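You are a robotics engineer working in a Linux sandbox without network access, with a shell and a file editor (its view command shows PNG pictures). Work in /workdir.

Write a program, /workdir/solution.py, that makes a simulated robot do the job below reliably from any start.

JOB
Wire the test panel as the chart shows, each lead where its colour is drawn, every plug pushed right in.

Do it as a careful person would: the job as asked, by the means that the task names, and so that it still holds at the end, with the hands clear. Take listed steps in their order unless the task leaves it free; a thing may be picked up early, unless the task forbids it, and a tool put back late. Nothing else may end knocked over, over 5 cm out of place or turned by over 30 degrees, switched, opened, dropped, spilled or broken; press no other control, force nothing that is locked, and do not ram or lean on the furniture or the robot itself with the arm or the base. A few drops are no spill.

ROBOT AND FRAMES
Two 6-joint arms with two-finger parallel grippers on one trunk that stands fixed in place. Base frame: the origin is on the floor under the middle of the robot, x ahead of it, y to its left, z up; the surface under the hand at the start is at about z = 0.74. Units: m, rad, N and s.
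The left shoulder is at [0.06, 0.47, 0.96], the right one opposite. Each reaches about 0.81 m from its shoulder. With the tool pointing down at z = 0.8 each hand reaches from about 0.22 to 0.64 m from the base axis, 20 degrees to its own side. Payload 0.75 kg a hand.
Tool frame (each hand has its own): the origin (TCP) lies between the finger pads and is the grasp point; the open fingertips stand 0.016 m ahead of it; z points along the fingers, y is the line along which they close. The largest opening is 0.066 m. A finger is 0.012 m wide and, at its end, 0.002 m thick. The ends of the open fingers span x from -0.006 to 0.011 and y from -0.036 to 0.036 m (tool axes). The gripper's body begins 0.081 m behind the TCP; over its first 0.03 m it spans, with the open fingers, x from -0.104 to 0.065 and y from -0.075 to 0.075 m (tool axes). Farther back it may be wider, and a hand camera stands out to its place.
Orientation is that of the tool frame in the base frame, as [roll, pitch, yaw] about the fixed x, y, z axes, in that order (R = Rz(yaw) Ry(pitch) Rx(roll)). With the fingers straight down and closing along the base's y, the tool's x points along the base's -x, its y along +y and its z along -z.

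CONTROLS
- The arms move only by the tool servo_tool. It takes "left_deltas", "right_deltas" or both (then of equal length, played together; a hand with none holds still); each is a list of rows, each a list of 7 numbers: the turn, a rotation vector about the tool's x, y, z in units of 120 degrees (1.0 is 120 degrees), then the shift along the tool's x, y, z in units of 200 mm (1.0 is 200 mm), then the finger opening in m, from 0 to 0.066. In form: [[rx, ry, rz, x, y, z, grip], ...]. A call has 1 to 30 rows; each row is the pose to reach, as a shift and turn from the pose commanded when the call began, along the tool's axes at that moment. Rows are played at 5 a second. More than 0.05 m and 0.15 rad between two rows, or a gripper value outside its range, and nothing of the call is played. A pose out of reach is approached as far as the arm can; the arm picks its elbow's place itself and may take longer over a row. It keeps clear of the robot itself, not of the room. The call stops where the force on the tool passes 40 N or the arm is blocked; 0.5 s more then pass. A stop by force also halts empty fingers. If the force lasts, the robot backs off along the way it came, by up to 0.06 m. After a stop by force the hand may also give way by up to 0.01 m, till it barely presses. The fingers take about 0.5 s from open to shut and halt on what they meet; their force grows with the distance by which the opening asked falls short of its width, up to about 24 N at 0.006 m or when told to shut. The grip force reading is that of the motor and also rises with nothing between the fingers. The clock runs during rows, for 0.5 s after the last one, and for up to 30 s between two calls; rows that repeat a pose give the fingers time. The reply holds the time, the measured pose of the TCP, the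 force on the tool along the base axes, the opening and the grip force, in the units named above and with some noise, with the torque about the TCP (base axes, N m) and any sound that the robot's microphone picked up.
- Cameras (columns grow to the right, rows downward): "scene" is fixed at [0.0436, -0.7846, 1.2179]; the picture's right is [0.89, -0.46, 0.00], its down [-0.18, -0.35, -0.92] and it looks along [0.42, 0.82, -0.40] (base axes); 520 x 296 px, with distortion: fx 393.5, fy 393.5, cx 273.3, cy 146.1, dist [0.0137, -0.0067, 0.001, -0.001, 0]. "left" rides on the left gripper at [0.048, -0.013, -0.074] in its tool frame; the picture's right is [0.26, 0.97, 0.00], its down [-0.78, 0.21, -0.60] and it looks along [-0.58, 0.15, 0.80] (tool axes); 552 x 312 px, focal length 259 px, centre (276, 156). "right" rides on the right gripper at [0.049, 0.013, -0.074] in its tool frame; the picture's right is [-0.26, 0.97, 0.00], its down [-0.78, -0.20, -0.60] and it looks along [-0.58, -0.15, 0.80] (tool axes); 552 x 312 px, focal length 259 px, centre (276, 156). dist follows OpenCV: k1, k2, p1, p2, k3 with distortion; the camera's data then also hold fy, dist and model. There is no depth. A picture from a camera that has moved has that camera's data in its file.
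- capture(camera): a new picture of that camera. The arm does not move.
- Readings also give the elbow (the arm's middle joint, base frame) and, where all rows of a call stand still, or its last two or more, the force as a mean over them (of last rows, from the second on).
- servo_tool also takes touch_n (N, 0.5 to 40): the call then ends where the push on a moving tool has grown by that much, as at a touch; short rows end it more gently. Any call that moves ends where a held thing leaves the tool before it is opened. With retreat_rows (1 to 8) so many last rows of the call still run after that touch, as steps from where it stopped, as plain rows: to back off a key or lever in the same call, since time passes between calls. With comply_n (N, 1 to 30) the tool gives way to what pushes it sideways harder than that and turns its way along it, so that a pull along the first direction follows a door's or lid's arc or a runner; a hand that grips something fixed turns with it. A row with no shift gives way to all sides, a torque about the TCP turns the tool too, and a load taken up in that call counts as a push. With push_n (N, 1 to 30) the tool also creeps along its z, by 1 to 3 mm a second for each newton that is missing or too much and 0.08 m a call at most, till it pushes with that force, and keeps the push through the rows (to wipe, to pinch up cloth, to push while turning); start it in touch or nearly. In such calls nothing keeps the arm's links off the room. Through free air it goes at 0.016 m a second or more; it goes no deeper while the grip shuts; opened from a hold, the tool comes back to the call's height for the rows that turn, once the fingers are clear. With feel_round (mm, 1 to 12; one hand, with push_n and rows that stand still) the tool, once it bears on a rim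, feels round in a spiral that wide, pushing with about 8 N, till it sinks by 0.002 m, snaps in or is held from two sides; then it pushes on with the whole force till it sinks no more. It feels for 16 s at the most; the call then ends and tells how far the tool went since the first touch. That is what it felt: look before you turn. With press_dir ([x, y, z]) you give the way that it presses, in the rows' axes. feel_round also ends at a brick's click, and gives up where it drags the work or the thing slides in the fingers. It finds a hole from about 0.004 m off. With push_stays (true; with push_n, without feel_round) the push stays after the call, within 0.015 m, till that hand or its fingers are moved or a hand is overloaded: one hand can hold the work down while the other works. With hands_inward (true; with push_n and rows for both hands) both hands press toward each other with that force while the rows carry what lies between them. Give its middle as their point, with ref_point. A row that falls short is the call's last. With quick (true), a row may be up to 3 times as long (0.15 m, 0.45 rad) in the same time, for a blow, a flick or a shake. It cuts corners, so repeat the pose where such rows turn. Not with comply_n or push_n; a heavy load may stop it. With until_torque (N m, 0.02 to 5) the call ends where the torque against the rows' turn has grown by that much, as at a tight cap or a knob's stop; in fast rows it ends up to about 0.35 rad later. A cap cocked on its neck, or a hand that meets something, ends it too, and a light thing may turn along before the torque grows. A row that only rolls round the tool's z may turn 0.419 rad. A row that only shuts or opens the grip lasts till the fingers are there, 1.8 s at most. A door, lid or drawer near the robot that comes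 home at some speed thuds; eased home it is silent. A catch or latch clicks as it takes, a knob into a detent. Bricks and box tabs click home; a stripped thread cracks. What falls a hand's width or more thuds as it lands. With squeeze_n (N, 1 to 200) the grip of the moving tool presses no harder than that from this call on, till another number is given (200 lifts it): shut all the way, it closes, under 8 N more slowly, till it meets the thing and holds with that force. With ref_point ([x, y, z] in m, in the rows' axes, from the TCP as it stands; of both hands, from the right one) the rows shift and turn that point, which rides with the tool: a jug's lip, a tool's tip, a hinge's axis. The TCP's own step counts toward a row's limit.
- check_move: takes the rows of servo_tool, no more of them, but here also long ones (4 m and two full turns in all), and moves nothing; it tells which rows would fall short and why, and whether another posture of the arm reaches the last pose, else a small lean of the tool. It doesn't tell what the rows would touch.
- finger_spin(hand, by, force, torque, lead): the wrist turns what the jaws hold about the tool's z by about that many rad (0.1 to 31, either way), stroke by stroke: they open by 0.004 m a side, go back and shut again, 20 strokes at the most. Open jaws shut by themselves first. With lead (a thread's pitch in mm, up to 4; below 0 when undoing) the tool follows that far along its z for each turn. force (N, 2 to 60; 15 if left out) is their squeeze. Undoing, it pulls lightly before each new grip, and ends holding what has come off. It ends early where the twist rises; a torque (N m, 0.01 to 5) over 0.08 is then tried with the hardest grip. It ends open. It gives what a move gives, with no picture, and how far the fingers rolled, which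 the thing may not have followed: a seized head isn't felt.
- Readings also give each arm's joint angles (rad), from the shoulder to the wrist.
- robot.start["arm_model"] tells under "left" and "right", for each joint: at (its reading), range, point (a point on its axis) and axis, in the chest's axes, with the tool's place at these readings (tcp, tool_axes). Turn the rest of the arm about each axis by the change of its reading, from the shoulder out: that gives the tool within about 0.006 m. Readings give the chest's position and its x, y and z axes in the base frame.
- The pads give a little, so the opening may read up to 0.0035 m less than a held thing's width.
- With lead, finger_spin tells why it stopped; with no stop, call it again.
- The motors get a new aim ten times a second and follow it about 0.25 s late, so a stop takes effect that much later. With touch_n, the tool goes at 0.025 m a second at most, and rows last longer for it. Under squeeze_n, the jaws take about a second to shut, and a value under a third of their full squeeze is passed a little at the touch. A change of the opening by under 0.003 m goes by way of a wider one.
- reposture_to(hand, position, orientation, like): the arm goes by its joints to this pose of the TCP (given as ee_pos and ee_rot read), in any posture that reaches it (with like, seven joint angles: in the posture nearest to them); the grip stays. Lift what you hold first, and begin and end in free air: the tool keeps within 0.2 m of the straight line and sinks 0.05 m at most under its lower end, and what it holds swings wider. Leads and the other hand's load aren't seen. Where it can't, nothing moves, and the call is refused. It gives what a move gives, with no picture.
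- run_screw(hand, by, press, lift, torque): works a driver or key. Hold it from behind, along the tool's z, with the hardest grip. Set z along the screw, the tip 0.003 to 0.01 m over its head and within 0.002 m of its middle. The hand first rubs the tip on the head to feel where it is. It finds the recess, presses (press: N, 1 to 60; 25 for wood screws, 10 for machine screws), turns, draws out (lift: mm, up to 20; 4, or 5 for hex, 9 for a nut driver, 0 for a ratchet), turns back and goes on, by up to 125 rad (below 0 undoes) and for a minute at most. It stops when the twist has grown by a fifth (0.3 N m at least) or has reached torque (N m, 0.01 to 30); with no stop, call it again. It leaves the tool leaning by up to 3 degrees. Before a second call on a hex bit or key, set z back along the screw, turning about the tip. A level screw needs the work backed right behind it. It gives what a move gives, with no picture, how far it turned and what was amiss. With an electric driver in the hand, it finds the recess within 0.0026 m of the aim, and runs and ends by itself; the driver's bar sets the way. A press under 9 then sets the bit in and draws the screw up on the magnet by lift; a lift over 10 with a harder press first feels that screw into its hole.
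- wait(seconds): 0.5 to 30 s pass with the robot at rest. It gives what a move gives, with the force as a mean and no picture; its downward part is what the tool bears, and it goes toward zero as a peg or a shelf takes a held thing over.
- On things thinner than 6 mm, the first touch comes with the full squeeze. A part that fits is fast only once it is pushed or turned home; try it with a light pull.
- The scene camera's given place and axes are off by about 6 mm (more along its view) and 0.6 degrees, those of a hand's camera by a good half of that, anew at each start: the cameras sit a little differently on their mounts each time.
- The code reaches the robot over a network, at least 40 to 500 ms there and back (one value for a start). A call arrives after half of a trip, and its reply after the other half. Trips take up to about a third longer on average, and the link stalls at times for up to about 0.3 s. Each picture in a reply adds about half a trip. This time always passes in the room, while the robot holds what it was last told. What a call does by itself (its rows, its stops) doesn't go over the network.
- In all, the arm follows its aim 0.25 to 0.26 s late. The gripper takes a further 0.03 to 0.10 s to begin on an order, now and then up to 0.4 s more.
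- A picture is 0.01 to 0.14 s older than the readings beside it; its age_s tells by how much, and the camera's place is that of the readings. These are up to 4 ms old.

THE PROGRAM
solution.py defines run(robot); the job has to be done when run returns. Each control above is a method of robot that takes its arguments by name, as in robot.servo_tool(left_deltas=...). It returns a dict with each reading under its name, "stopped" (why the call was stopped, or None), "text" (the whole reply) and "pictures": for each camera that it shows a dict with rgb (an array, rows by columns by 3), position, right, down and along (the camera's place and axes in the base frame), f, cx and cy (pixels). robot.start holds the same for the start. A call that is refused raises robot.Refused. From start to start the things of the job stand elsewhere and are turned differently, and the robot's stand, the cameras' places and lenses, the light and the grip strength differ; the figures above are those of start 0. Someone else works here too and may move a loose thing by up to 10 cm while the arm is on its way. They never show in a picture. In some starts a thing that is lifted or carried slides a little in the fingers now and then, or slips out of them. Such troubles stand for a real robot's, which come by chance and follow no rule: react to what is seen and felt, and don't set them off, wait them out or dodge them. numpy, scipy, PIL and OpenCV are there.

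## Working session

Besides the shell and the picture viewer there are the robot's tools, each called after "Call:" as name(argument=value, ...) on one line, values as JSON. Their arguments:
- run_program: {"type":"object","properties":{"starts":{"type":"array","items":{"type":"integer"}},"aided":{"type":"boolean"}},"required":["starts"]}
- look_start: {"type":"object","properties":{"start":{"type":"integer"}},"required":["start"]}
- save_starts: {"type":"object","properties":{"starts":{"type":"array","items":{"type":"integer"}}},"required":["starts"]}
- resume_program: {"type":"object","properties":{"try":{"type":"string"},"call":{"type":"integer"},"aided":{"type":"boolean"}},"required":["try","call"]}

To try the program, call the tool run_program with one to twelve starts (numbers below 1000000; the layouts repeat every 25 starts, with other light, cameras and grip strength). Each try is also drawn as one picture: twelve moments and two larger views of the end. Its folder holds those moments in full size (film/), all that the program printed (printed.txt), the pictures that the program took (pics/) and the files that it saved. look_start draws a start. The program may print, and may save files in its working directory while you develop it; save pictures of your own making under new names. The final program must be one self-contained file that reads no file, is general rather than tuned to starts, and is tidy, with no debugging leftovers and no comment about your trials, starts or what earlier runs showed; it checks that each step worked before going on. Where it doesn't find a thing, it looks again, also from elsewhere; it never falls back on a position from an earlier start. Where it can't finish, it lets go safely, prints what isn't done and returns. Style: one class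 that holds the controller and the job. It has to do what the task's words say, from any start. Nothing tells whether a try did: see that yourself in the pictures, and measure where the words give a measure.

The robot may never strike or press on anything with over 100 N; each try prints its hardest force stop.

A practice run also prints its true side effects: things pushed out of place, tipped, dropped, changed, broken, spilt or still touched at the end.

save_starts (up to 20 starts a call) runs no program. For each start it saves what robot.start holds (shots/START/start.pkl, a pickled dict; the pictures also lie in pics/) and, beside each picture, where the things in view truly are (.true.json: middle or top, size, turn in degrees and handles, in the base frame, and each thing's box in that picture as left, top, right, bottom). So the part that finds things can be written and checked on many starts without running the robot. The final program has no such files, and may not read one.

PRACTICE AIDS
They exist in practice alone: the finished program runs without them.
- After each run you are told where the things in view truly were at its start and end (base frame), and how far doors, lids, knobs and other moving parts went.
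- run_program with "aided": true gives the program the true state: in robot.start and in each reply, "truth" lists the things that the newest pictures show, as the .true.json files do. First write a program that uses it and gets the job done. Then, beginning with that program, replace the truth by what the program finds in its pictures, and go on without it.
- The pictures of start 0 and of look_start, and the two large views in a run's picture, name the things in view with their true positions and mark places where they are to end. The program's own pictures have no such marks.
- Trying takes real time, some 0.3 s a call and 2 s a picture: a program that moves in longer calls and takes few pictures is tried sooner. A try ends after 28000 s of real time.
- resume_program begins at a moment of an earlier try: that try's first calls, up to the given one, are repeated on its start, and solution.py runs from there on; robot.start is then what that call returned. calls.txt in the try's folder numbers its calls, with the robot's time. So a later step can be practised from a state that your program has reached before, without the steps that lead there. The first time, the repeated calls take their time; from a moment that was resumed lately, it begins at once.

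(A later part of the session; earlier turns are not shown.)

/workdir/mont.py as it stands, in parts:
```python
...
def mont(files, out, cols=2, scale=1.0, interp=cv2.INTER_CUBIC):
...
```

Call:
run_program(starts=[153,156,157,160,161,162,163,165,166,170,173,174], aided=false)

```text
start 153: the program ran to its end; ended at 1436 s after 1015 calls; force stops 0; side effects: none; picture: runs/050_start153/film.png
truly, at the start (base frame, m): red test lead middle [0.42, -0.336, 0.754]; red test plug middle [0.4, -0.24, 0.757], turned -97.0 degrees; red test plug middle [0.44, -0.24, 0.757], turned -86.0 degrees; orange test lead middle [0.5, 0.276, 0.754]; orange test plug middle [0.48, 0.18, 0.757], turned -96.0 degrees; orange test plug middle [0.52, 0.18, 0.757], turned -84.0 degrees; yellow test lead middle [0.342, -0.066, 0.754]; yellow test plug middle [0.322, 0.03, 0.757], turned -72.0 degrees; yellow test plug middle [0.362, 0.03, 0.757], turned -106.0 degrees; black test lead middle [0.58, -0.336, 0.754]; black test plug middle [0.56, -0.24, 0.757], turned -106.0 degrees; black test plug middle [0.6, -0.24, 0.757], turned -57.0 degrees; pink test lead middle [0.34, 0.276, 0.754]; pink test plug middle [0.32, 0.18, 0.757], turned -116.0 degrees; pink test plug middle [0.36, 0.18, 0.757], turned -57.0 degrees; blue test lead middle [0.58, 0.276, 0.754]
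truly, at the end (base frame, m): red test lead middle [0.6, 0.023, 0.852]; red test plug middle [0.546, -0.01, 0.803], turned -165.0 degrees; red test plug middle [0.546, 0.047, 0.803], turned 140.0 degrees; orange test lead middle [0.602, -0.084, 0.838]; orange test plug middle [0.547, -0.048, 0.803], turned -19.0 degrees; orange test plug middle [0.547, -0.105, 0.803], turned 21.0 degrees; yellow test lead middle [0.534, -0.118, 0.818]; yellow test plug middle [0.491, -0.144, 0.803], turned 12.0 degrees; yellow test plug middle [0.547, -0.143, 0.803], turned -174.0 degrees; black test lead middle [0.541, 0.045, 0.868]; black test plug middle [0.49, 0.084, 0.803], turned -149.0 degrees; black test plug middle [0.546, 0.085, 0.803], turned 46.0 degrees; pink test lead middle [0.47, -0.025, 0.842]; pink test plug middle [0.435, -0.106, 0.803], turned 114.0 degrees; pink test plug middle [0.49, 0.046, 0.803], turned -11.0 degrees; blue test lead middle [0.505, -0.076, 0.839]
All leads are plugged in as the chart shows.

start 156: the program ran to its end; ended at 1236 s after 912 calls; force stops 1, the hardest at 40 N; side effects: none; picture: runs/050_start156/film.png
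truly, at the start (base frame, m): red test lead middle [0.37, -0.285, 0.754]; red test plug middle [0.35, -0.19, 0.757], turned -97.0 degrees; red test plug middle [0.39, -0.19, 0.757], turned -86.0 degrees; orange test lead middle [0.45, 0.326, 0.754]; orange test plug middle [0.43, 0.23, 0.757], turned -96.0 degrees; orange test plug middle [0.47, 0.23, 0.757], turned -84.0 degrees; yellow test lead middle [0.292, -0.016, 0.754]; yellow test plug middle [0.272, 0.08, 0.757], turned -72.0 degrees; yellow test plug middle [0.312, 0.08, 0.757], turned -106.0 degrees; black test lead middle [0.53, -0.286, 0.754]; black test plug middle [0.51, -0.19, 0.757], turned -106.0 degrees; black test plug middle [0.55, -0.19, 0.757], turned -57.0 degrees; pink test lead middle [0.29, 0.326, 0.754]; pink test plug middle [0.27, 0.23, 0.757], turned -116.0 degrees; pink test plug middle [0.31, 0.23, 0.757], turned -57.0 degrees; blue test lead middle [0.53, 0.326, 0.754]
truly, at the end (base frame, m): red test lead middle [0.549, 0.073, 0.842]; red test plug middle [0.496, 0.039, 0.803], turned -154.0 degrees; red test plug middle [0.495, 0.096, 0.803], turned 98.0 degrees; orange test lead middle [0.548, -0.03, 0.83]; orange test plug middle [0.495, 0.001, 0.803], turned -20.0 degrees; orange test plug middle [0.495, -0.056, 0.803], turned 86.0 degrees; yellow test lead middle [0.465, -0.144, 0.836]; yellow test plug middle [0.439, -0.094, 0.803], turned 151.0 degrees; yellow test plug middle [0.495, -0.094, 0.803], turned -86.0 degrees; black test lead middle [0.468, 0.184, 0.836]; black test plug middle [0.495, 0.134, 0.803], turned 70.0 degrees; black test plug middle [0.439, 0.134, 0.803], turned -134.0 degrees; pink test lead middle [0.423, 0.002, 0.825]; pink test plug middle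 [0.439, 0.096, 0.803], turned 146.0 degrees; blue test lead middle [0.434, -0.024, 0.833]; blue test plug middle [0.439, 0.058, 0.803], turned 127.0 degrees
All leads are plugged in as the chart shows.

start 157: the program ran to its end; ended at 1241 s after 821 calls; force stops 0; side effects: none; picture: runs/050_start157/film.png
truly, at the start (base frame, m): red test lead middle [0.37, -0.336, 0.754]; red test plug middle [0.35, -0.24, 0.757], turned -97.0 degrees; red test plug middle [0.39, -0.24, 0.757], turned -86.0 degrees; orange test lead middle [0.45, 0.276, 0.754]; orange test plug middle [0.43, 0.18, 0.757], turned -96.0 degrees; orange test plug middle [0.47, 0.18, 0.757], turned -84.0 degrees; yellow test lead middle [0.292, -0.066, 0.754]; yellow test plug middle [0.272, 0.03, 0.757], turned -72.0 degrees; yellow test plug middle [0.312, 0.03, 0.757], turned -106.0 degrees; black test lead middle [0.53, -0.336, 0.754]; black test plug middle [0.51, -0.24, 0.757], turned -106.0 degrees; black test plug middle [0.55, -0.24, 0.757], turned -57.0 degrees; pink test lead middle [0.29, 0.276, 0.754]; pink test plug middle [0.27, 0.18, 0.757], turned -116.0 degrees; pink test plug middle [0.31, 0.18, 0.757], turned -57.0 degrees; blue test lead middle [0.53, 0.276, 0.754]
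truly, at the end (base frame, m): red test lead middle [0.549, 0.022, 0.843]; red test plug middle [0.495, -0.011, 0.803], turned -155.0 degrees; red test plug middle [0.495, 0.046, 0.803], turned 119.0 degrees; orange test lead middle [0.547, -0.083, 0.83]; orange test plug middle [0.496, -0.049, 0.803], turned -29.0 degrees; orange test plug middle [0.495, -0.106, 0.803], turned 81.0 degrees; yellow test lead middle [0.478, -0.117, 0.885]; yellow test plug middle [0.439, -0.144, 0.803], turned 31.0 degrees; yellow test plug middle [0.495, -0.144, 0.803], turned -150.0 degrees; black test lead middle [0.473, 0.134, 0.845]; black test plug middle [0.495, 0.084, 0.803], turned 65.0 degrees; black test plug middle [0.439, 0.084, 0.803], turned -149.0 degrees; pink test lead middle [0.448, -0.045, 0.833]; pink test plug middle [0.383, -0.106, 0.803], turned 119.0 degrees; pink test plug middle [0.439, 0.046, 0.803], turned -22.0 degrees; blue test lead middle [0.454, -0.082, 0.857]
All leads are plugged in as the chart shows.

start 160: the program ran to its end; ended at 1500 s after 853 calls; force stops 0; side effects: none; picture: runs/050_start160/film.png
truly, at the start (base frame, m): red test lead middle [0.37, -0.336, 0.754]; red test plug middle [0.35, -0.24, 0.757], turned -97.0 degrees; red test plug middle [0.39, -0.24, 0.757], turned -86.0 degrees; orange test lead middle [0.45, 0.276, 0.754]; orange test plug middle [0.43, 0.18, 0.757], turned -96.0 degrees; orange test plug middle [0.47, 0.18, 0.757], turned -84.0 degrees; yellow test lead middle [0.292, -0.066, 0.754]; yellow test plug middle [0.272, 0.03, 0.757], turned -72.0 degrees; yellow test plug middle [0.312, 0.03, 0.757], turned -106.0 degrees; black test lead middle [0.53, -0.336, 0.754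]; black test plug middle [0.51, -0.24, 0.757], turned -106.0 degrees; black test plug middle [0.55, -0.24, 0.757], turned -57.0 degrees; pink test lead middle [0.29, 0.276, 0.754]; pink test plug middle [0.27, 0.18, 0.757], turned -116.0 degrees; pink test plug middle [0.31, 0.18, 0.757], turned -57.0 degrees; blue test lead middle [0.53, 0.276, 0.754]
truly, at the end (base frame, m): red test lead middle [0.549, 0.022, 0.847]; red test plug middle [0.495, -0.01, 0.803], turned -159.0 degrees; red test plug middle [0.495, 0.047, 0.803], turned 120.0 degrees; orange test lead middle [0.547, -0.081, 0.83]; orange test plug middle [0.495, -0.048, 0.803], turned -26.0 degrees; yellow test lead middle [0.475, -0.122, 0.888]; yellow test plug middle [0.439, -0.143, 0.803], turned 32.0 degrees; black test lead middle [0.467, 0.134, 0.844]; black test plug middle [0.495, 0.085, 0.803], turned 63.0 degrees; black test plug middle [0.439, 0.085, 0.803], turned -150.0 degrees; pink test lead middle [0.427, -0.034, 0.83]; pink test plug middle [0.383, -0.105, 0.803], turned 115.0 degrees; pink test plug middle [0.439, 0.047, 0.803], turned -17.0 degrees; blue test lead middle [0.451, -0.076, 0.862]; blue test plug middle [0.383, -0.143, 0.803], turned 112.0 degrees; green test lead middle [0.451, 0.025, 0.851]
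All leads are plugged in as the chart shows.

start 161: the program ran to its end; ended at 1601 s after 867 calls; force stops 0; side effects: none; picture: runs/050_start161/film.png
truly, at the start (base frame, m): red test lead middle [0.37, -0.336, 0.754]; red test plug middle [0.35, -0.24, 0.757], turned -97.0 degrees; red test plug middle [0.39, -0.24, 0.757], turned -86.0 degrees; orange test lead middle [0.45, 0.276, 0.754]; orange test plug middle [0.43, 0.18, 0.757], turned -96.0 degrees; orange test plug middle [0.47, 0.18, 0.757], turned -84.0 degrees; yellow test lead middle [0.292, -0.066, 0.754]; yellow test plug middle [0.272, 0.03, 0.757], turned -72.0 degrees; yellow test plug middle [0.312, 0.03, 0.757], turned -106.0 degrees; black test lead middle [0.53, -0.336, 0.754]; black test plug middle [0.51, -0.24, 0.757], turned -106.0 degrees; black test plug middle [0.55, -0.24, 0.757], turned -57.0 degrees; pink test lead middle [0.29, 0.276, 0.754]; pink test plug middle [0.27, 0.18, 0.757], turned -116.0 degrees; pink test plug middle [0.31, 0.18, 0.757], turned -57.0 degrees; blue test lead middle [0.53, 0.276, 0.754]
truly, at the end (base frame, m): red test lead middle [0.548, 0.02, 0.836]; red test plug middle [0.495, -0.011, 0.803], turned -165.0 degrees; red test plug middle [0.495, 0.046, 0.803], turned 89.0 degrees; orange test lead middle [0.547, -0.082, 0.829]; orange test plug middle [0.495, -0.048, 0.803], turned -22.0 degrees; orange test plug middle [0.495, -0.106, 0.803], turned 85.0 degrees; yellow test lead middle [0.47, -0.155, 0.887]; yellow test plug middle [0.439, -0.143, 0.803], turned 47.0 degrees; yellow test plug middle [0.495, -0.144, 0.803], turned -161.0 degrees; black test lead middle [0.466, 0.133, 0.846]; black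 test plug middle [0.495, 0.085, 0.803], turned 62.0 degrees; black test plug middle [0.439, 0.085, 0.803], turned -151.0 degrees; pink test lead middle [0.447, -0.046, 0.826]; pink test plug middle [0.439, 0.046, 0.803], turned -19.0 degrees; pink test plug middle [0.383, -0.105, 0.803], turned 106.0 degrees; blue test lead middle [0.452, -0.075, 0.832]
All leads are plugged in as the chart shows.

start 162: the program ran to its end; ended at 2968 s after 2015 calls; force stops 3, the hardest at 40 N; side effects: none; picture: runs/050_start162/film.png
truly, at the start (base frame, m): red test lead middle [0.37, -0.336, 0.754]; red test plug middle [0.35, -0.24, 0.757], turned -97.0 degrees; red test plug middle [0.39, -0.24, 0.757], turned -86.0 degrees; orange test lead middle [0.45, 0.276, 0.754]; orange test plug middle [0.43, 0.18, 0.757], turned -96.0 degrees; orange test plug middle [0.47, 0.18, 0.757], turned -84.0 degrees; yellow test lead middle [0.292, -0.066, 0.754]; yellow test plug middle [0.272, 0.03, 0.757], turned -72.0 degrees; yellow test plug middle [0.312, 0.03, 0.757], turned -106.0 degrees; black test lead middle [0.53, -0.336, 0.754]; black test plug middle [0.51, -0.24, 0.757], turned -106.0 degrees; black test plug middle [0.55, -0.24, 0.757], turned -57.0 degrees; pink test lead middle [0.29, 0.276, 0.754]; pink test plug middle [0.27, 0.18, 0.757], turned -116.0 degrees; pink test plug middle [0.31, 0.18, 0.757], turned -57.0 degrees; blue test lead middle [0.53, 0.276, 0.754]
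truly, at the end (base frame, m): red test lead middle [0.548, 0.024, 0.83]; red test plug middle [0.495, -0.01, 0.803], turned -158.0 degrees; red test plug middle [0.495, 0.047, 0.803], turned 123.0 degrees; orange test lead middle [0.548, -0.081, 0.829]; orange test plug middle [0.496, -0.048, 0.803], turned -21.0 degrees; orange test plug middle [0.497, -0.105, 0.803], turned 78.0 degrees; yellow test lead middle [0.485, -0.094, 0.843]; yellow test plug middle [0.441, -0.144, 0.803], turned 28.0 degrees; yellow test plug middle [0.497, -0.143, 0.803], turned -150.0 degrees; black test lead middle [0.495, 0.043, 0.84]; black test plug middle [0.438, 0.084, 0.803], turned -157.0 degrees; black test plug middle [0.494, 0.085, 0.803], turned 81.0 degrees; pink test lead middle [0.371, -0.022, 0.835]; pink test plug middle [0.385, -0.106, 0.803], turned 141.0 degrees; pink test plug middle [0.439, 0.046, 0.803], turned -151.0 degrees; blue test lead middle [0.455, -0.076, 0.845]
All leads are plugged in as the chart shows.

start 163: the program ran to its end; ended at 1201 s after 834 calls; force stops 0; side effects: none; picture: runs/050_start163/film.png
truly, at the start (base frame, m): red test lead middle [0.37, -0.335, 0.754]; red test plug middle [0.35, -0.24, 0.757], turned -97.0 degrees; red test plug middle [0.39, -0.24, 0.757], turned -86.0 degrees; orange test lead middle [0.45, 0.276, 0.754]; orange test plug middle [0.43, 0.18, 0.757], turned -96.0 degrees; orange test plug middle [0.47, 0.18, 0.757], turned -84.0 degrees; yellow test lead middle [0.292, -0.066, 0.754]; yellow test plug middle [0.272, 0.03, 0.757], turned -72.0 degrees; yellow test plug middle [0.312, 0.03, 0.757], turned -106.0 degrees; black test lead middle [0.53, -0.336, 0.754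]; black test plug middle [0.51, -0.24, 0.757], turned -106.0 degrees; black test plug middle [0.55, -0.24, 0.757], turned -57.0 degrees; pink test lead middle [0.29, 0.276, 0.754]; pink test plug middle [0.27, 0.18, 0.757], turned -116.0 degrees; pink test plug middle [0.31, 0.18, 0.757], turned -57.0 degrees; blue test lead middle [0.53, 0.276, 0.754]
truly, at the end (base frame, m): red test lead middle [0.55, 0.022, 0.845]; red test plug middle [0.496, -0.011, 0.803], turned -162.0 degrees; red test plug middle [0.496, 0.046, 0.803], turned 127.0 degrees; orange test lead middle [0.547, -0.083, 0.828]; orange test plug middle [0.496, -0.049, 0.803], turned -27.0 degrees; orange test plug middle [0.496, -0.106, 0.803], turned 83.0 degrees; yellow test lead middle [0.47, -0.139, 0.891]; yellow test plug middle [0.44, -0.144, 0.803], turned 33.0 degrees; yellow test plug middle [0.496, -0.144, 0.803], turned -143.0 degrees; black test lead middle [0.468, 0.134, 0.844]; black test plug middle [0.496, 0.084, 0.803], turned 67.0 degrees; black test plug middle [0.44, 0.084, 0.803], turned -152.0 degrees; pink test lead middle [0.453, -0.045, 0.838]; pink test plug middle [0.44, 0.046, 0.803], turned -18.0 degrees; pink test plug middle [0.384, -0.106, 0.803], turned 98.0 degrees; blue test lead middle [0.455, -0.076, 0.844]
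All leads are plugged in as the chart shows.

start 165: the program ran to its end; ended at 1365 s after 872 calls; force stops 1, the hardest at 40 N; side effects: none; picture: runs/050_start165/film.png
truly, at the start (base frame, m): red test lead middle [0.37, -0.336, 0.754]; red test plug middle [0.35, -0.24, 0.757], turned -97.0 degrees; red test plug middle [0.39, -0.24, 0.757], turned -86.0 degrees; orange test lead middle [0.45, 0.276, 0.754]; orange test plug middle [0.43, 0.18, 0.757], turned -96.0 degrees; orange test plug middle [0.47, 0.18, 0.757], turned -84.0 degrees; yellow test lead middle [0.292, -0.066, 0.754]; yellow test plug middle [0.272, 0.03, 0.757], turned -72.0 degrees; yellow test plug middle [0.312, 0.03, 0.757], turned -106.0 degrees; black test lead middle [0.53, -0.336, 0.754]; black test plug middle [0.51, -0.24, 0.757], turned -106.0 degrees; black test plug middle [0.55, -0.24, 0.757], turned -57.0 degrees; pink test lead middle [0.29, 0.276, 0.754]; pink test plug middle [0.27, 0.18, 0.757], turned -116.0 degrees; pink test plug middle [0.31, 0.18, 0.757], turned -57.0 degrees; blue test lead middle [0.53, 0.276, 0.754]
truly, at the end (base frame, m): red test lead middle [0.549, 0.021, 0.841]; red test plug middle [0.496, -0.01, 0.803], turned -163.0 degrees; red test plug middle [0.496, 0.047, 0.803], turned 97.0 degrees; orange test lead middle [0.547, -0.081, 0.828]; orange test plug middle [0.496, -0.048, 0.803], turned -24.0 degrees; yellow test lead middle [0.466, -0.139, 0.89]; yellow test plug middle [0.439, -0.143, 0.803], turned 45.0 degrees; yellow test plug middle [0.495, -0.143, 0.803], turned -149.0 degrees; black test lead middle [0.502, 0.049, 0.849]; black test plug middle [0.44, 0.085, 0.803], turned -150.0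 degrees; black test plug middle [0.496, 0.085, 0.803], turned 84.0 degrees; pink test lead middle [0.446, -0.038, 0.819]; pink test plug middle [0.44, 0.047, 0.803], turned -15.0 degrees; pink test plug middle [0.383, -0.105, 0.803], turned 102.0 degrees; blue test lead middle [0.453, -0.075, 0.833]; blue test plug middle [0.383, -0.143, 0.803], turned 110.0 degrees
All leads are plugged in as the chart shows.

start 166: the program ran to its end; ended at 1276 s after 840 calls; force stops 0; side effects: none; picture: runs/050_start166/film.png
truly, at the start (base frame, m): red test lead middle [0.42, -0.286, 0.754]; red test plug middle [0.4, -0.19, 0.757], turned -97.0 degrees; red test plug middle [0.44, -0.19, 0.757], turned -86.0 degrees; orange test lead middle [0.5, 0.326, 0.754]; orange test plug middle [0.48, 0.23, 0.757], turned -96.0 degrees; orange test plug middle [0.52, 0.23, 0.757], turned -84.0 degrees; yellow test lead middle [0.342, -0.016, 0.754]; yellow test plug middle [0.322, 0.08, 0.757], turned -72.0 degrees; yellow test plug middle [0.362, 0.08, 0.757], turned -106.0 degrees; black test lead middle [0.58, -0.286, 0.754]; black test plug middle [0.56, -0.19, 0.757], turned -106.0 degrees; black test plug middle [0.6, -0.19, 0.757], turned -57.0 degrees; pink test lead middle [0.34, 0.326, 0.754]; pink test plug middle [0.32, 0.23, 0.757], turned -116.0 degrees; pink test plug middle [0.36, 0.23, 0.757], turned -57.0 degrees; blue test lead middle [0.58, 0.326, 0.754]
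truly, at the end (base frame, m): red test lead middle [0.598, 0.077, 0.856]; red test plug middle [0.546, 0.039, 0.803], turned -152.0 degrees; red test plug middle [0.545, 0.096, 0.803], turned 157.0 degrees; orange test lead middle [0.599, -0.032, 0.834]; orange test plug middle [0.545, 0.001, 0.803], turned -24.0 degrees; orange test plug middle [0.545, -0.056, 0.803], turned 43.0 degrees; yellow test lead middle [0.533, -0.097, 0.889]; yellow test plug middle [0.489, -0.094, 0.803], turned -33.0 degrees; yellow test plug middle [0.545, -0.094, 0.803], turned -167.0 degrees; black test lead middle [0.527, 0.086, 0.822]; black test plug middle [0.489, 0.134, 0.803], turned 70.0 degrees; black test plug middle [0.545, 0.134, 0.803], turned 138.0 degrees; pink test lead middle [0.501, 0.003, 0.851]; pink test plug middle [0.433, -0.056, 0.803], turned -35.0 degrees; pink test plug middle [0.489, 0.096, 0.803], turned 129.0 degrees; blue test lead middle [0.499, -0.031, 0.859]
All leads are plugged in as the chart shows.

start 170: the program ran to its end; ended at 1221 s after 812 calls; force stops 0; side effects: none; picture: runs/050_start170/film.png
truly, at the start (base frame, m): red test lead middle [0.37, -0.336, 0.754]; red test plug middle [0.35, -0.24, 0.757], turned -97.0 degrees; red test plug middle [0.39, -0.24, 0.757], turned -86.0 degrees; orange test lead middle [0.45, 0.276, 0.754]; orange test plug middle [0.43, 0.18, 0.757], turned -96.0 degrees; orange test plug middle [0.47, 0.18, 0.757], turned -84.0 degrees; yellow test lead middle [0.292, -0.066, 0.754]; yellow test plug middle [0.272, 0.03, 0.757], turned -72.0 degrees; yellow test plug middle [0.312, 0.03, 0.757], turned -106.0 degrees; black test lead middle [0.53, -0.336, 0.754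]; black test plug middle [0.51, -0.24, 0.757], turned -106.0 degrees; black test plug middle [0.55, -0.24, 0.757], turned -57.0 degrees; pink test lead middle [0.29, 0.276, 0.754]; pink test plug middle [0.27, 0.18, 0.757], turned -116.0 degrees; pink test plug middle [0.31, 0.18, 0.757], turned -57.0 degrees; blue test lead middle [0.53, 0.276, 0.754]
truly, at the end (base frame, m): red test lead middle [0.551, 0.02, 0.846]; red test plug middle [0.496, -0.011, 0.803], turned -167.0 degrees; red test plug middle [0.496, 0.046, 0.803], turned 129.0 degrees; orange test lead middle [0.548, -0.079, 0.83]; orange test plug middle [0.496, -0.049, 0.803], turned -10.0 degrees; orange test plug middle [0.496, -0.106, 0.803], turned 81.0 degrees; yellow test lead middle [0.48, -0.13, 0.889]; yellow test plug middle [0.44, -0.144, 0.803], turned 26.0 degrees; yellow test plug middle [0.496, -0.144, 0.803], turned -155.0 degrees; black test lead middle [0.503, 0.048, 0.853]; black test plug middle [0.44, 0.084, 0.803], turned -153.0 degrees; pink test lead middle [0.447, -0.043, 0.821]; pink test plug middle [0.44, 0.046, 0.803], turned -26.0 degrees; blue test lead middle [0.454, -0.077, 0.836]; blue test plug middle [0.44, 0.008, 0.803], turned 6.0 degrees; blue test plug middle [0.384, -0.144, 0.803], turned 109.0 degrees
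All leads are plugged in as the chart shows.

start 173: the program ran to its end; ended at 1175 s after 820 calls; force stops 1, the hardest at 40 N; side effects: none; picture: runs/050_start173/film.png
truly, at the start (base frame, m): red test lead middle [0.37, -0.286, 0.754]; red test plug middle [0.35, -0.19, 0.757], turned -97.0 degrees; red test plug middle [0.39, -0.19, 0.757], turned -86.0 degrees; orange test lead middle [0.45, 0.326, 0.754]; orange test plug middle [0.43, 0.23, 0.757], turned -96.0 degrees; orange test plug middle [0.47, 0.23, 0.757], turned -84.0 degrees; yellow test lead middle [0.292, -0.016, 0.754]; yellow test plug middle [0.272, 0.08, 0.757], turned -72.0 degrees; yellow test plug middle [0.312, 0.08, 0.757], turned -106.0 degrees; black test lead middle [0.53, -0.286, 0.754]; black test plug middle [0.51, -0.19, 0.757], turned -106.0 degrees; black test plug middle [0.55, -0.19, 0.757], turned -57.0 degrees; pink test lead middle [0.29, 0.326, 0.754]; pink test plug middle [0.27, 0.23, 0.757], turned -116.0 degrees; pink test plug middle [0.31, 0.23, 0.757], turned -57.0 degrees; blue test lead middle [0.53, 0.326, 0.754]
truly, at the end (base frame, m): red test lead middle [0.549, 0.073, 0.842]; red test plug middle [0.496, 0.039, 0.803], turned -153.0 degrees; red test plug middle [0.496, 0.096, 0.803], turned 98.0 degrees; orange test lead middle [0.547, -0.03, 0.83]; orange test plug middle [0.496, 0.001, 0.803], turned -22.0 degrees; orange test plug middle [0.496, -0.056, 0.803], turned 86.0 degrees; yellow test lead middle [0.467, -0.126, 0.888]; yellow test plug middle [0.439, -0.094, 0.803], turned 152.0 degrees; yellow test plug middle [0.496, -0.094, 0.803], turned -15.0 degrees; black test lead middle [0.504, 0.102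, 0.854]; black test plug middle [0.44, 0.134, 0.803], turned -136.0 degrees; black test plug middle [0.496, 0.134, 0.803], turned 84.0 degrees; pink test lead middle [0.43, 0.004, 0.813]; pink test plug middle [0.439, 0.096, 0.803], turned 155.0 degrees; pink test plug middle [0.384, -0.056, 0.803], turned -28.0 degrees; blue test lead middle [0.429, -0.041, 0.822]
All leads are plugged in as the chart shows.

start 174: the program ran to its end; ended at 1246 s after 820 calls; force stops 2, the hardest at 40 N; side effects: none; picture: runs/050_start174/film.png
truly, at the start (base frame, m): red test lead middle [0.37, -0.336, 0.754]; red test plug middle [0.35, -0.24, 0.757], turned -97.0 degrees; red test plug middle [0.39, -0.24, 0.757], turned -86.0 degrees; orange test lead middle [0.45, 0.276, 0.754]; orange test plug middle [0.43, 0.18, 0.757], turned -96.0 degrees; orange test plug middle [0.47, 0.18, 0.757], turned -84.0 degrees; yellow test lead middle [0.292, -0.066, 0.754]; yellow test plug middle [0.272, 0.03, 0.757], turned -72.0 degrees; yellow test plug middle [0.312, 0.03, 0.757], turned -106.0 degrees; black test lead middle [0.53, -0.336, 0.754]; black test plug middle [0.51, -0.24, 0.757], turned -106.0 degrees; black test plug middle [0.55, -0.24, 0.757], turned -57.0 degrees; pink test lead middle [0.29, 0.276, 0.754]; pink test plug middle [0.27, 0.18, 0.757], turned -116.0 degrees; pink test plug middle [0.31, 0.18, 0.757], turned -57.0 degrees; blue test lead middle [0.53, 0.276, 0.754]
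truly, at the end (base frame, m): red test lead middle [0.549, 0.02, 0.839]; red test plug middle [0.496, -0.011, 0.803], turned -164.0 degrees; red test plug middle [0.496, 0.046, 0.803], turned 92.0 degrees; orange test lead middle [0.545, -0.082, 0.825]; orange test plug middle [0.496, -0.049, 0.803], turned -28.0 degrees; orange test plug middle [0.496, -0.106, 0.803], turned 95.0 degrees; yellow test lead middle [0.474, -0.131, 0.891]; yellow test plug middle [0.44, -0.144, 0.803], turned 36.0 degrees; yellow test plug middle [0.496, -0.144, 0.803], turned -156.0 degrees; black test lead middle [0.467, 0.133, 0.845]; black test plug middle [0.496, 0.084, 0.803], turned 64.0 degrees; black test plug middle [0.44, 0.084, 0.803], turned -144.0 degrees; pink test lead middle [0.448, -0.046, 0.826]; pink test plug middle [0.44, 0.046, 0.803], turned -18.0 degrees; pink test plug middle [0.383, -0.106, 0.803], turned 106.0 degrees; blue test lead middle [0.436, -0.063, 0.834]
All leads are plugged in as the chart shows.
```

```bash
cd /workdir; ls runs/050_start162 runs/050_start162/film; ls runs/050_start162/pics | wc -l; ls runs/050_start162/pics | tail -8; head -5 runs/050_start162/calls.txt; tail -5 runs/050_start162/calls.txt; cat mont.py; cat seat.py | head -50; cat dev/harness.py | head -70
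```

```text
runs/050_start162:
calls.txt
film
film.png
pics
printed.txt
solution.py

runs/050_start162/film:
00_0s.png
01_54s.png
02_156s.png
03_250s.png
04_403s.png
05_765s.png
06_946s.png
07_1297s.png
08_1598s.png
09_1966s.png
10_2684s.png
11_2968s.png
1278
988_left.json
988_left.png
991_left.json
991_left.png
993_left.json
993_left.png
994_right.json
994_right.png
1 1.8 s servo_tool
2 3.9 s servo_tool
3 4.0 s capture
4 6.2 s servo_tool
5 6.4 s capture
2009 2960.9 s capture
2010 2963.1 s servo_tool
2011 2964.2 s servo_tool
2012 2965.1 s servo_tool
2013 2968.2 s servo_tool
import sys, cv2, numpy as np
def mont(files, out, cols=2, scale=1.0, interp=cv2.INTER_CUBIC):
    ims=[cv2.imread(f) if isinstance(f,str) else f for f in files]
    ims=[cv2.resize(i,None,fx=scale,fy=scale,interpolation=interp) for i in ims]
    h=max(i.shape[0] for i in ims); w=max(i.shape[1] for i in ims)
    rows=(len(ims)+cols-1)//cols
    M=np.zeros((rows*h,cols*w,3),np.uint8)
    for k,i in enumerate(ims):
        M[k//cols*h:k//cols*h+i.shape[0],k%cols*w:k%cols*w+i.shape[1]]=i
    cv2.imwrite(out,M)
if __name__=='__main__':
    mont(sys.argv[4:],sys.argv[1],int(sys.argv[2]),float(sys.argv[3]))
"""seat.py RUN: rise at the seat against the push sequence"""
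import sys,glob,re,collections
rows=[]
for f in sorted(glob.glob(f'/workdir/runs/{sys.argv[1]}_start*/notes.txt')):
    s=re.search(r'start(\d+)',f).group(1); cur=[]
    for l in open(f):
        w=l.split()
        if len(w)<4 or not w[0].isdigit(): continue
        t=' '.join(w[3:])
        if w[3]=='insert': name=f'{s}/{w[4]}{w[5][0]}'
        if w[3]=='hover': cur=[]; at=None; sc=None
        if w[3]=='push':
            g=re.findall(r'\[([^]]*)\]',t); v=[float(x) for x in g[0].split()]; F=[float(x) for x in g[1].split(',')]
            cur.append('%s:%.1f/%.0f'%(w[4],v[2],F[2]))
            if at=='?': at=w[4]+('c' if sc!=w[0] else '')
        if 'heard: snap' in t: cur.append('S'); at='?'; sc=w[0]
        if w[3]=='SEAT' and cur:
            rows.append((float(w[7]),float(w[9]),at,w[0],name,' '.join(cur))); cur=[]
by=collections.defaultdict(collections.Counter)
for r in rows: by[r[2]][r[0]]+=1
for k,c in by.items(): print(k,sorted(c.items()))
for r in sorted(rows,key=lambda r:-r[0]):
    if r[0]>=float(sys.argv[2]) or r[2] is None: print(*r)

# ---- development harness
import pickle, time, base64, zlib, traceback, copy
np.set_printoptions(precision=4, suppress=True, linewidth=220)
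def _fmt(w):
    if isinstance(w, (float, np.floating)): return '%.4g' % w
    if isinstance(w, np.ndarray) and w.dtype.kind == 'f': return '[' + ' '.join('%.4g' % round(v, 4 if np.abs(w).max() < 1.5 else 1) for v in w.ravel()) + ']'
    return str(w)
class Abort(Exception): pass
class Dev(Wiring):
    def __init__(s, robot):
        s.log = []; s.meta = {}; s.ncall = 0; s.t0 = time.time(); s.states = {}
        if 'left' in robot.start['pictures'] and 'right' in robot.start['pictures'] and 'arm_model' in robot.start: super().__init__(robot)
        else: s.robot, s.reply = robot, robot.start
    quiet = False
    def note(s, *w, **k):
        if s.quiet or (w and isinstance(w[0], str) and w[0] in globals().get('MUTE', ())): return
        line = ' '.join(['%4d %5.0f %5.0f' % (s.ncall, s.reply['t'], time.time()-s.t0)] + [_fmt(x) for x in w])
        if getattr(s.robot, 'offline', False) is True: print(line)
        else:
            with open('notes.txt', 'a') as f: print(line, file=f)
        if w and isinstance(w[0], str) and w[0] == 'TROUBLE':
            s.troubles = getattr(s, 'troubles', 0) + 1
            if isinstance(w[1], ValueError): s.note('TRACE', ''.join(traceback.format_exception(w[1])[-4:]))
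            if globals().get('MAXT'):
                s.snap('scene', 'left', 'right')
                if s.troubles >= MAXT: raise Abort()
    def call(s, name, **a):
        s.ncall += 1
        try:
            r = super().call(name, **a)
        except Trouble as e:
            if isinstance(e.__cause__, s.robot.Refused): s.log.append((name, a, e.args))
            raise
        c = dict(r); c['pictures'] = {k: {**p, 'rgb': cv2.imencode('.png', np.ascontiguousarray(p['rgb'][..., ::-1]))[1].tobytes()} for k, p in r.get('pictures', {}).items()}
        s.log.append((name, a, c))
        x = [l for l in r['text'].split('\n')[1:] if not any(k in l for k in ('_ee_', '_ft_', '_torque', '_width', 'gripper_force', 'joint angles', 'elbow', 'chest', 'joints allow', 'mean force', 'stops so far', 'truth'))]
        if x: s.note('REPLY', ' | '.join(x)[:260])
        return r
    def look(s, arm, *a, **k):
        v = super().look(arm, *a, **k)
        s.meta[s.ncall] = {k: copy.deepcopy(x) for k, x in vars(v).items() if k not in ('rgb', 'grey', 'smooth', 'fingers', 'misfit')}; v.number = s.ncall
        return v
    def state(s):
        return {k: v for k, v in vars(s).items() if k not in ('robot', 'log', 'meta', 'states', 't0') and not callable(v)}
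    def mark(s, name=None):
        s.states[s.ncall] = zlib.compress(pickle.dumps({**s.state(), 'reply': {**s.reply, 'pictures': {}}})); s.note('MARK', name)
    def load(s, blob):
        vars(s).update(pickle.loads(zlib.decompress(base64.b64decode(blob))))
        s.troubles = 0
        for a in s.arms.values(): a.stops = 0
        for l in s.leads: l.white = l.colour.min() > 190
        if getattr(s, 'chart', None) is None: s.chart = s.panel
        if not hasattr(s, 'doubts'): s.doubts = {n: 0 for n in s.seated}; s.redone = []; s.cluttered = set()
        for n in s.seated: s.doubts.setdefault(n, 0)
        if not hasattr(s, 'pops'): s.pops = 0
        if not hasattr(s, 'random'): s.random = np.random.default_rng(0)
        for a in s.arms.values():
            if not hasattr(a, 'lead'): a.lead = LEAD.copy(); a.lead_spread = np.diag(LEAD_SPREAD**2)
    def save(s):
        if getattr(s.robot, 'offline', False) is not True:
            pickle.dump(dict(start=s.robot.start, log=s.log, states=s.states, meta=s.meta, first=s.ncall-len(s.log), blob=globals().get('BLOB')), open('log.pkl', 'wb'))
    def where(s, arm, tag=''):
        p, R = s.tool(arm); s.note(tag, arm.name, 'tool', p, 'z', R[:, 2], 'q', arm.q.round(2), 'F', s.reply[arm.name+'_ft_force'], 'w', s.reply[arm.name+'_width'])
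    def snap(s, *cams):
        for c in cams: s.call('capture', camera=c)
def run(robot):
    d = Dev(robot)
    if globals().get('BLOB'): d.load(BLOB)
    try:
```

View /workdir/runs/050_start162/film.png

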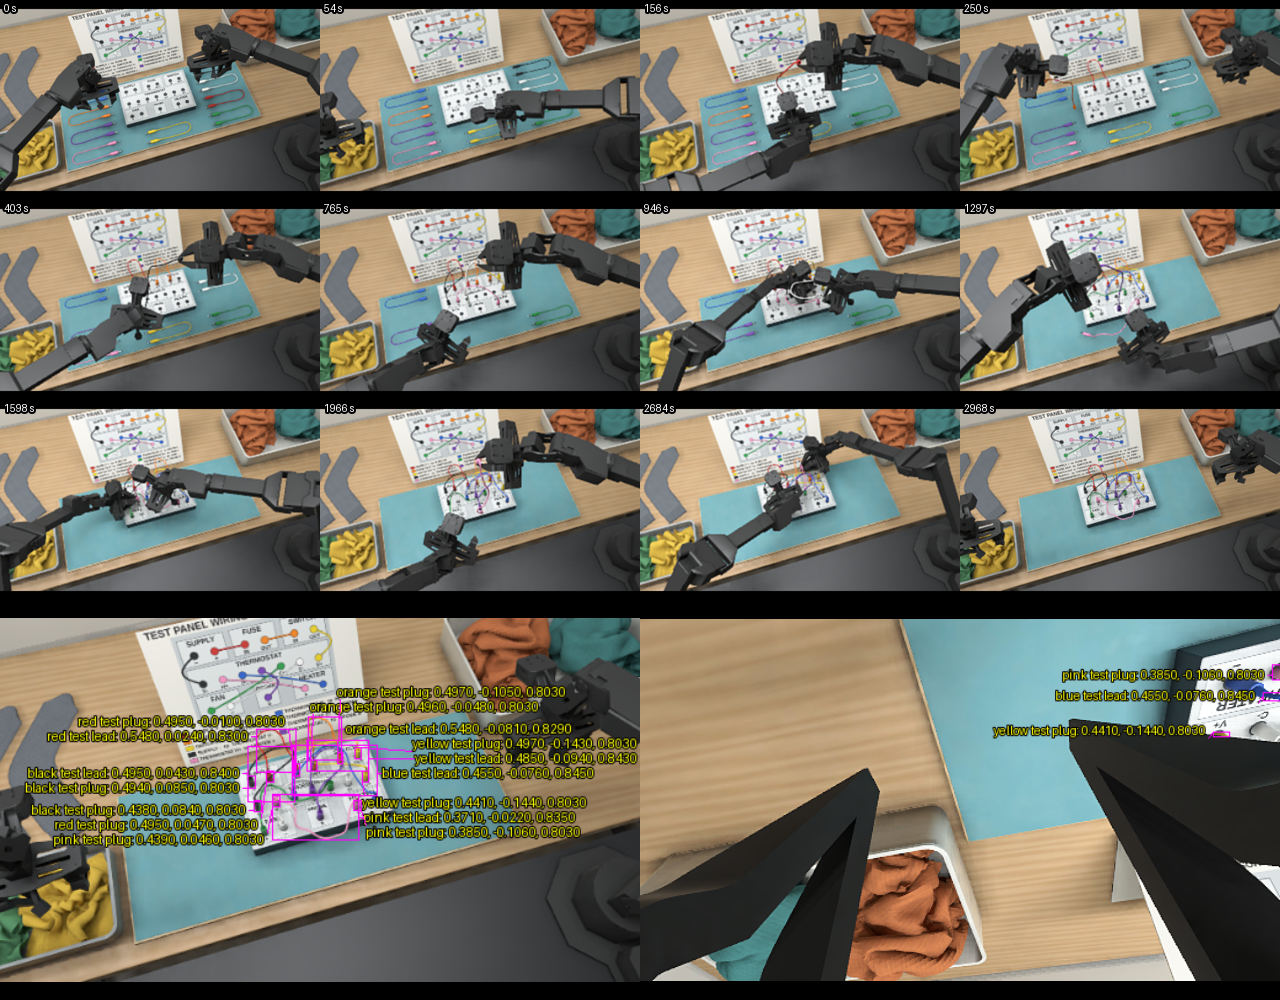

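```bash
cd /workdir && cat > fin.py <<'EOF'
"""fin.py out scale cols RUN:n ... : last n pictures of each run"""
import sys,glob,re,cv2,os
from mont import mont
ims=[]
for a in sys.argv[4:]:
    r,n=a.split(':')
    fs=sorted(glob.glob(f'runs/050_start{r}/pics/*.png'),key=lambda f:int(os.path.basename(f).split('_')[0]))
    for f in fs[-int(n):]:
        i=cv2.imread(f); cv2.putText(i,r+' '+os.path.basename(f)[:-4],(4,305),0,0.5,(0,255,255),1); ims.append(i)
mont(ims,sys.argv[1],int(sys.argv[3]),float(sys.argv[2]))
EOF
for r in 153 156 157 160 161 162 163 165 166 170 173 174; do echo $r $(ls runs/050_start$r/pics/*.png | wc -l) $(grep -c capture runs/050_start$r/calls.txt) $(ls runs/050_start$r/pics | grep png | sort -n | tail -8 | tr '\n' ' '); done; python fin.py v/a.png 1.5 2 162:6; cat runs/050_start162/pics/994_right.json; awk '{print $4}' runs/050_start162/calls.txt | sort | uniq -c; grep -v "servo_tool$\|capture$" runs/050_start162/calls.txt | head
```

```text
153 366 363 1055_left.png 1058_left.png 1059_right.png 1061_left.png 1064_left.png 1066_left.png 1069_right.png 1071_right.png
156 329 326 948_right.png 951_right.png 952_left.png 954_right.png 957_left.png 959_left.png 962_right.png 964_right.png
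157 308 305 857_left.png 860_left.png 861_right.png 863_left.png 866_left.png 868_left.png 871_right.png 873_right.png
160 314 311 894_left.png 895_right.png 897_left.png 900_left.png 902_left.png 905_right.png 907_right.png 910_left.png
161 315 312 909_left.png 912_left.png 913_right.png 915_left.png 919_left.png 921_left.png 924_right.png 926_right.png
162 639 636 2068_right.png 2071_right.png 2072_left.png 2074_right.png 2077_left.png 2079_left.png 2082_right.png 2084_right.png
163 314 311 870_left.png 873_left.png 874_right.png 876_left.png 880_left.png 882_left.png 885_right.png 887_right.png
165 319 316 910_left.png 911_right.png 913_left.png 916_left.png 918_left.png 921_right.png 924_right.png 927_left.png
166 318 315 878_right.png 881_right.png 882_left.png 884_right.png 887_left.png 889_left.png 892_right.png 894_right.png
170 302 299 848_left.png 851_left.png 852_right.png 855_left.png 858_left.png 860_left.png 863_right.png 865_right.png
173 308 305 856_right.png 859_right.png 860_left.png 862_right.png 865_left.png 867_left.png 870_right.png 872_right.png
174 304 301 857_left.png 858_right.png 860_left.png 863_left.png 865_left.png 868_right.png 870_right.png 873_left.png
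{"position": [0.2531, 0.0145, 0.9987], "right": [-0.1327, 0.9882, 0.0762], "down": [0.5293, 0.0057, 0.8484], "along": [0.838, 0.1529, -0.5238], "f": 258.6, "cx": 276.0, "cy": 156.0, "age_s": 0.122}    636 capture
      6 reposture_to
   1371 servo_tool
1113 1657.2 s reposture_to
1127 1677.2 s reposture_to
1130 1680.3 s reposture_to
1133 1683.2 s reposture_to
1135 1684.9 s reposture_to
1195 1797.0 s reposture_to
```

View /workdir/v/a.png

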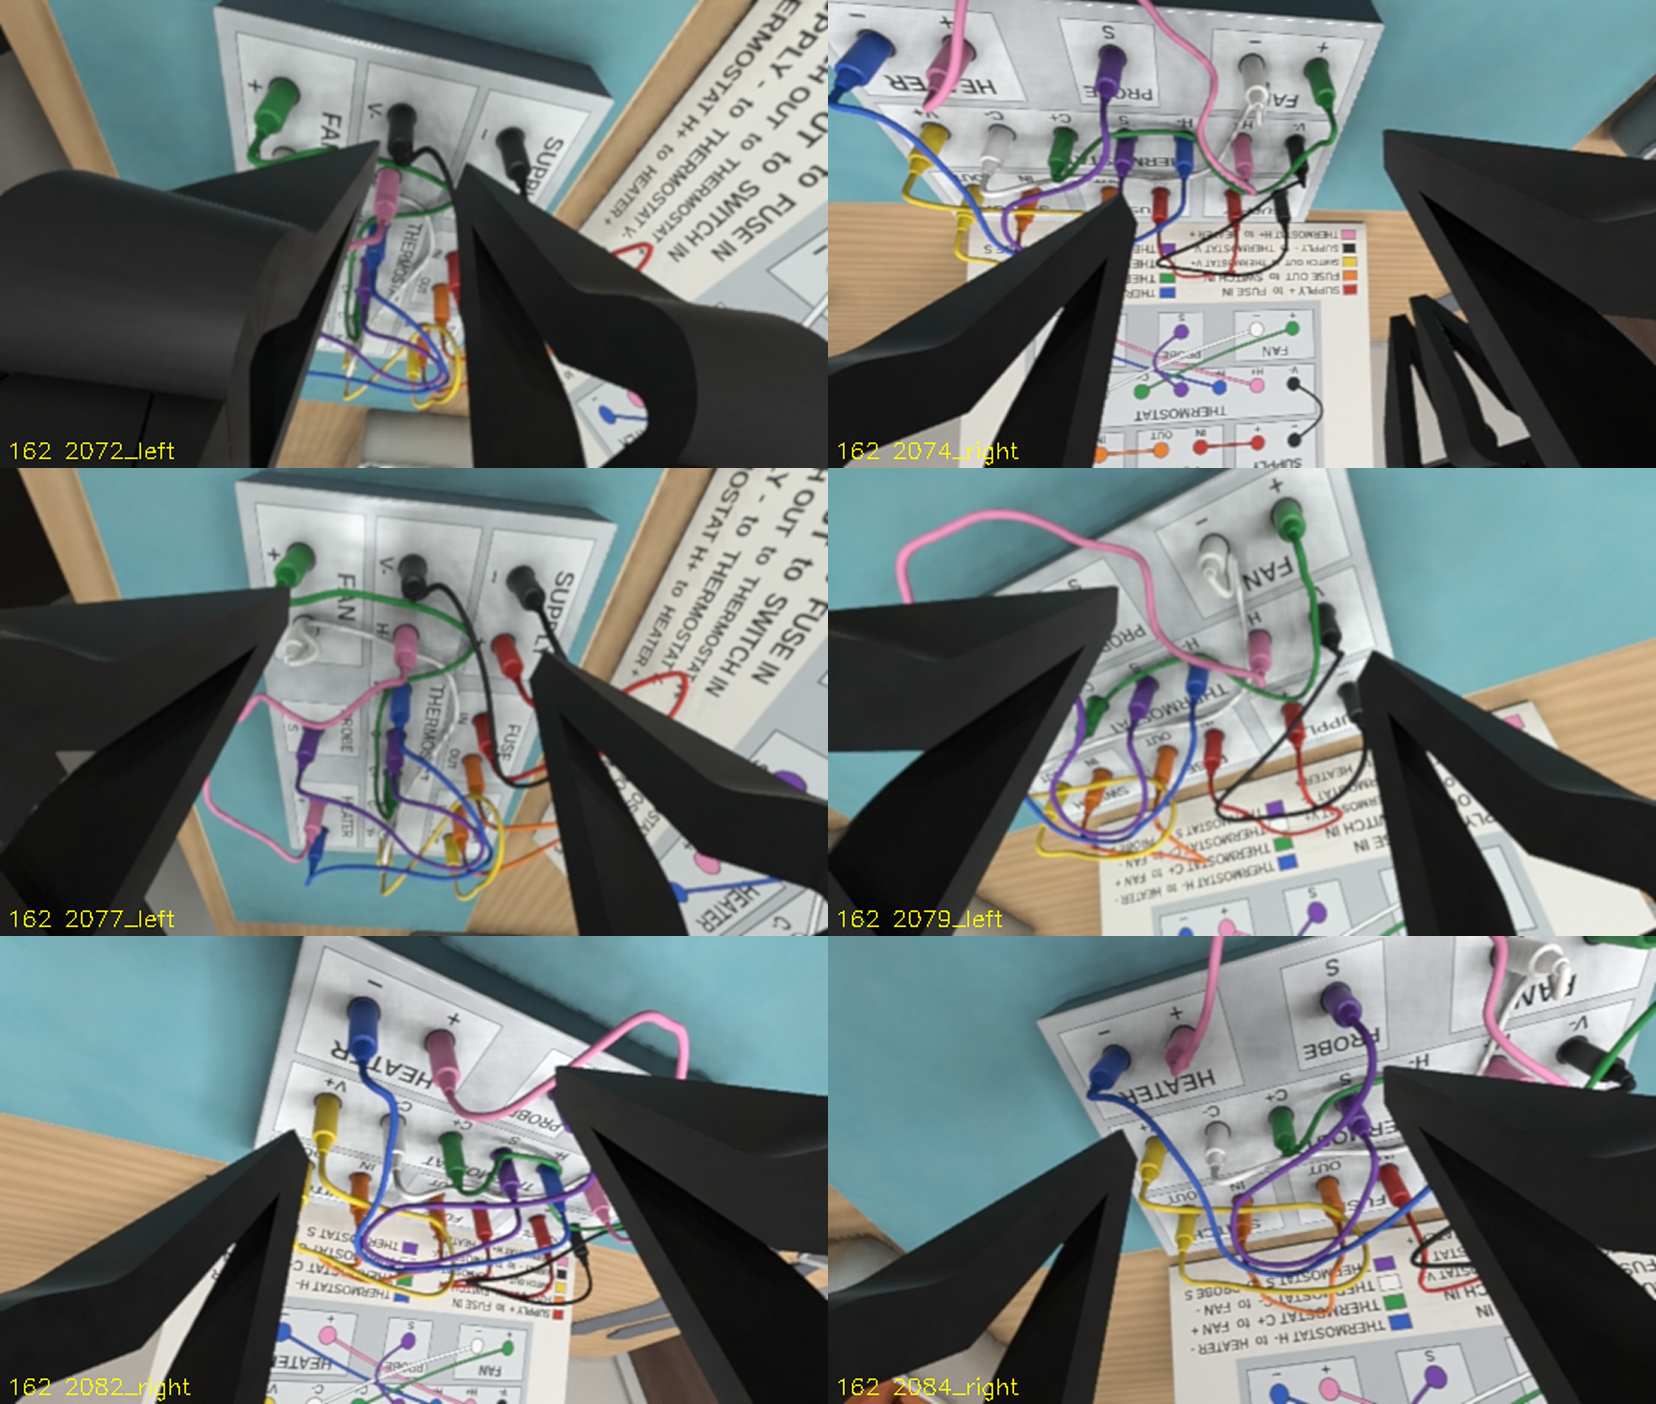

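```bash
cd /workdir && cat > rng.py <<'EOF'
"""rng.py RUN lo hi step cols scale"""
import sys,glob,cv2,os
from mont import mont
r,lo,hi,st,cols=sys.argv[1],*map(int,sys.argv[2:6])
n=lambda f:int(os.path.basename(f).split('_')[0])
fs=[f for f in sorted(glob.glob(f'runs/050_start{r}/pics/*.png'),key=n) if lo<=n(f)<=hi][::st]
ims=[]
for f in fs:
    i=cv2.imread(f); cv2.putText(i,os.path.basename(f)[:-4],(4,300),0,1.0,(0,255,255),2); ims.append(i)
print(len(ims)); mont(ims,'v/a.png',cols,float(sys.argv[6]),cv2.INTER_AREA)
EOF
awk '$2>1290 && $2<1300' runs/050_start162/calls.txt | head -2; python rng.py 162 700 2070 9 6 0.55
```

```text
830 1294.3 s servo_tool
831 1294.5 s capture
44
```

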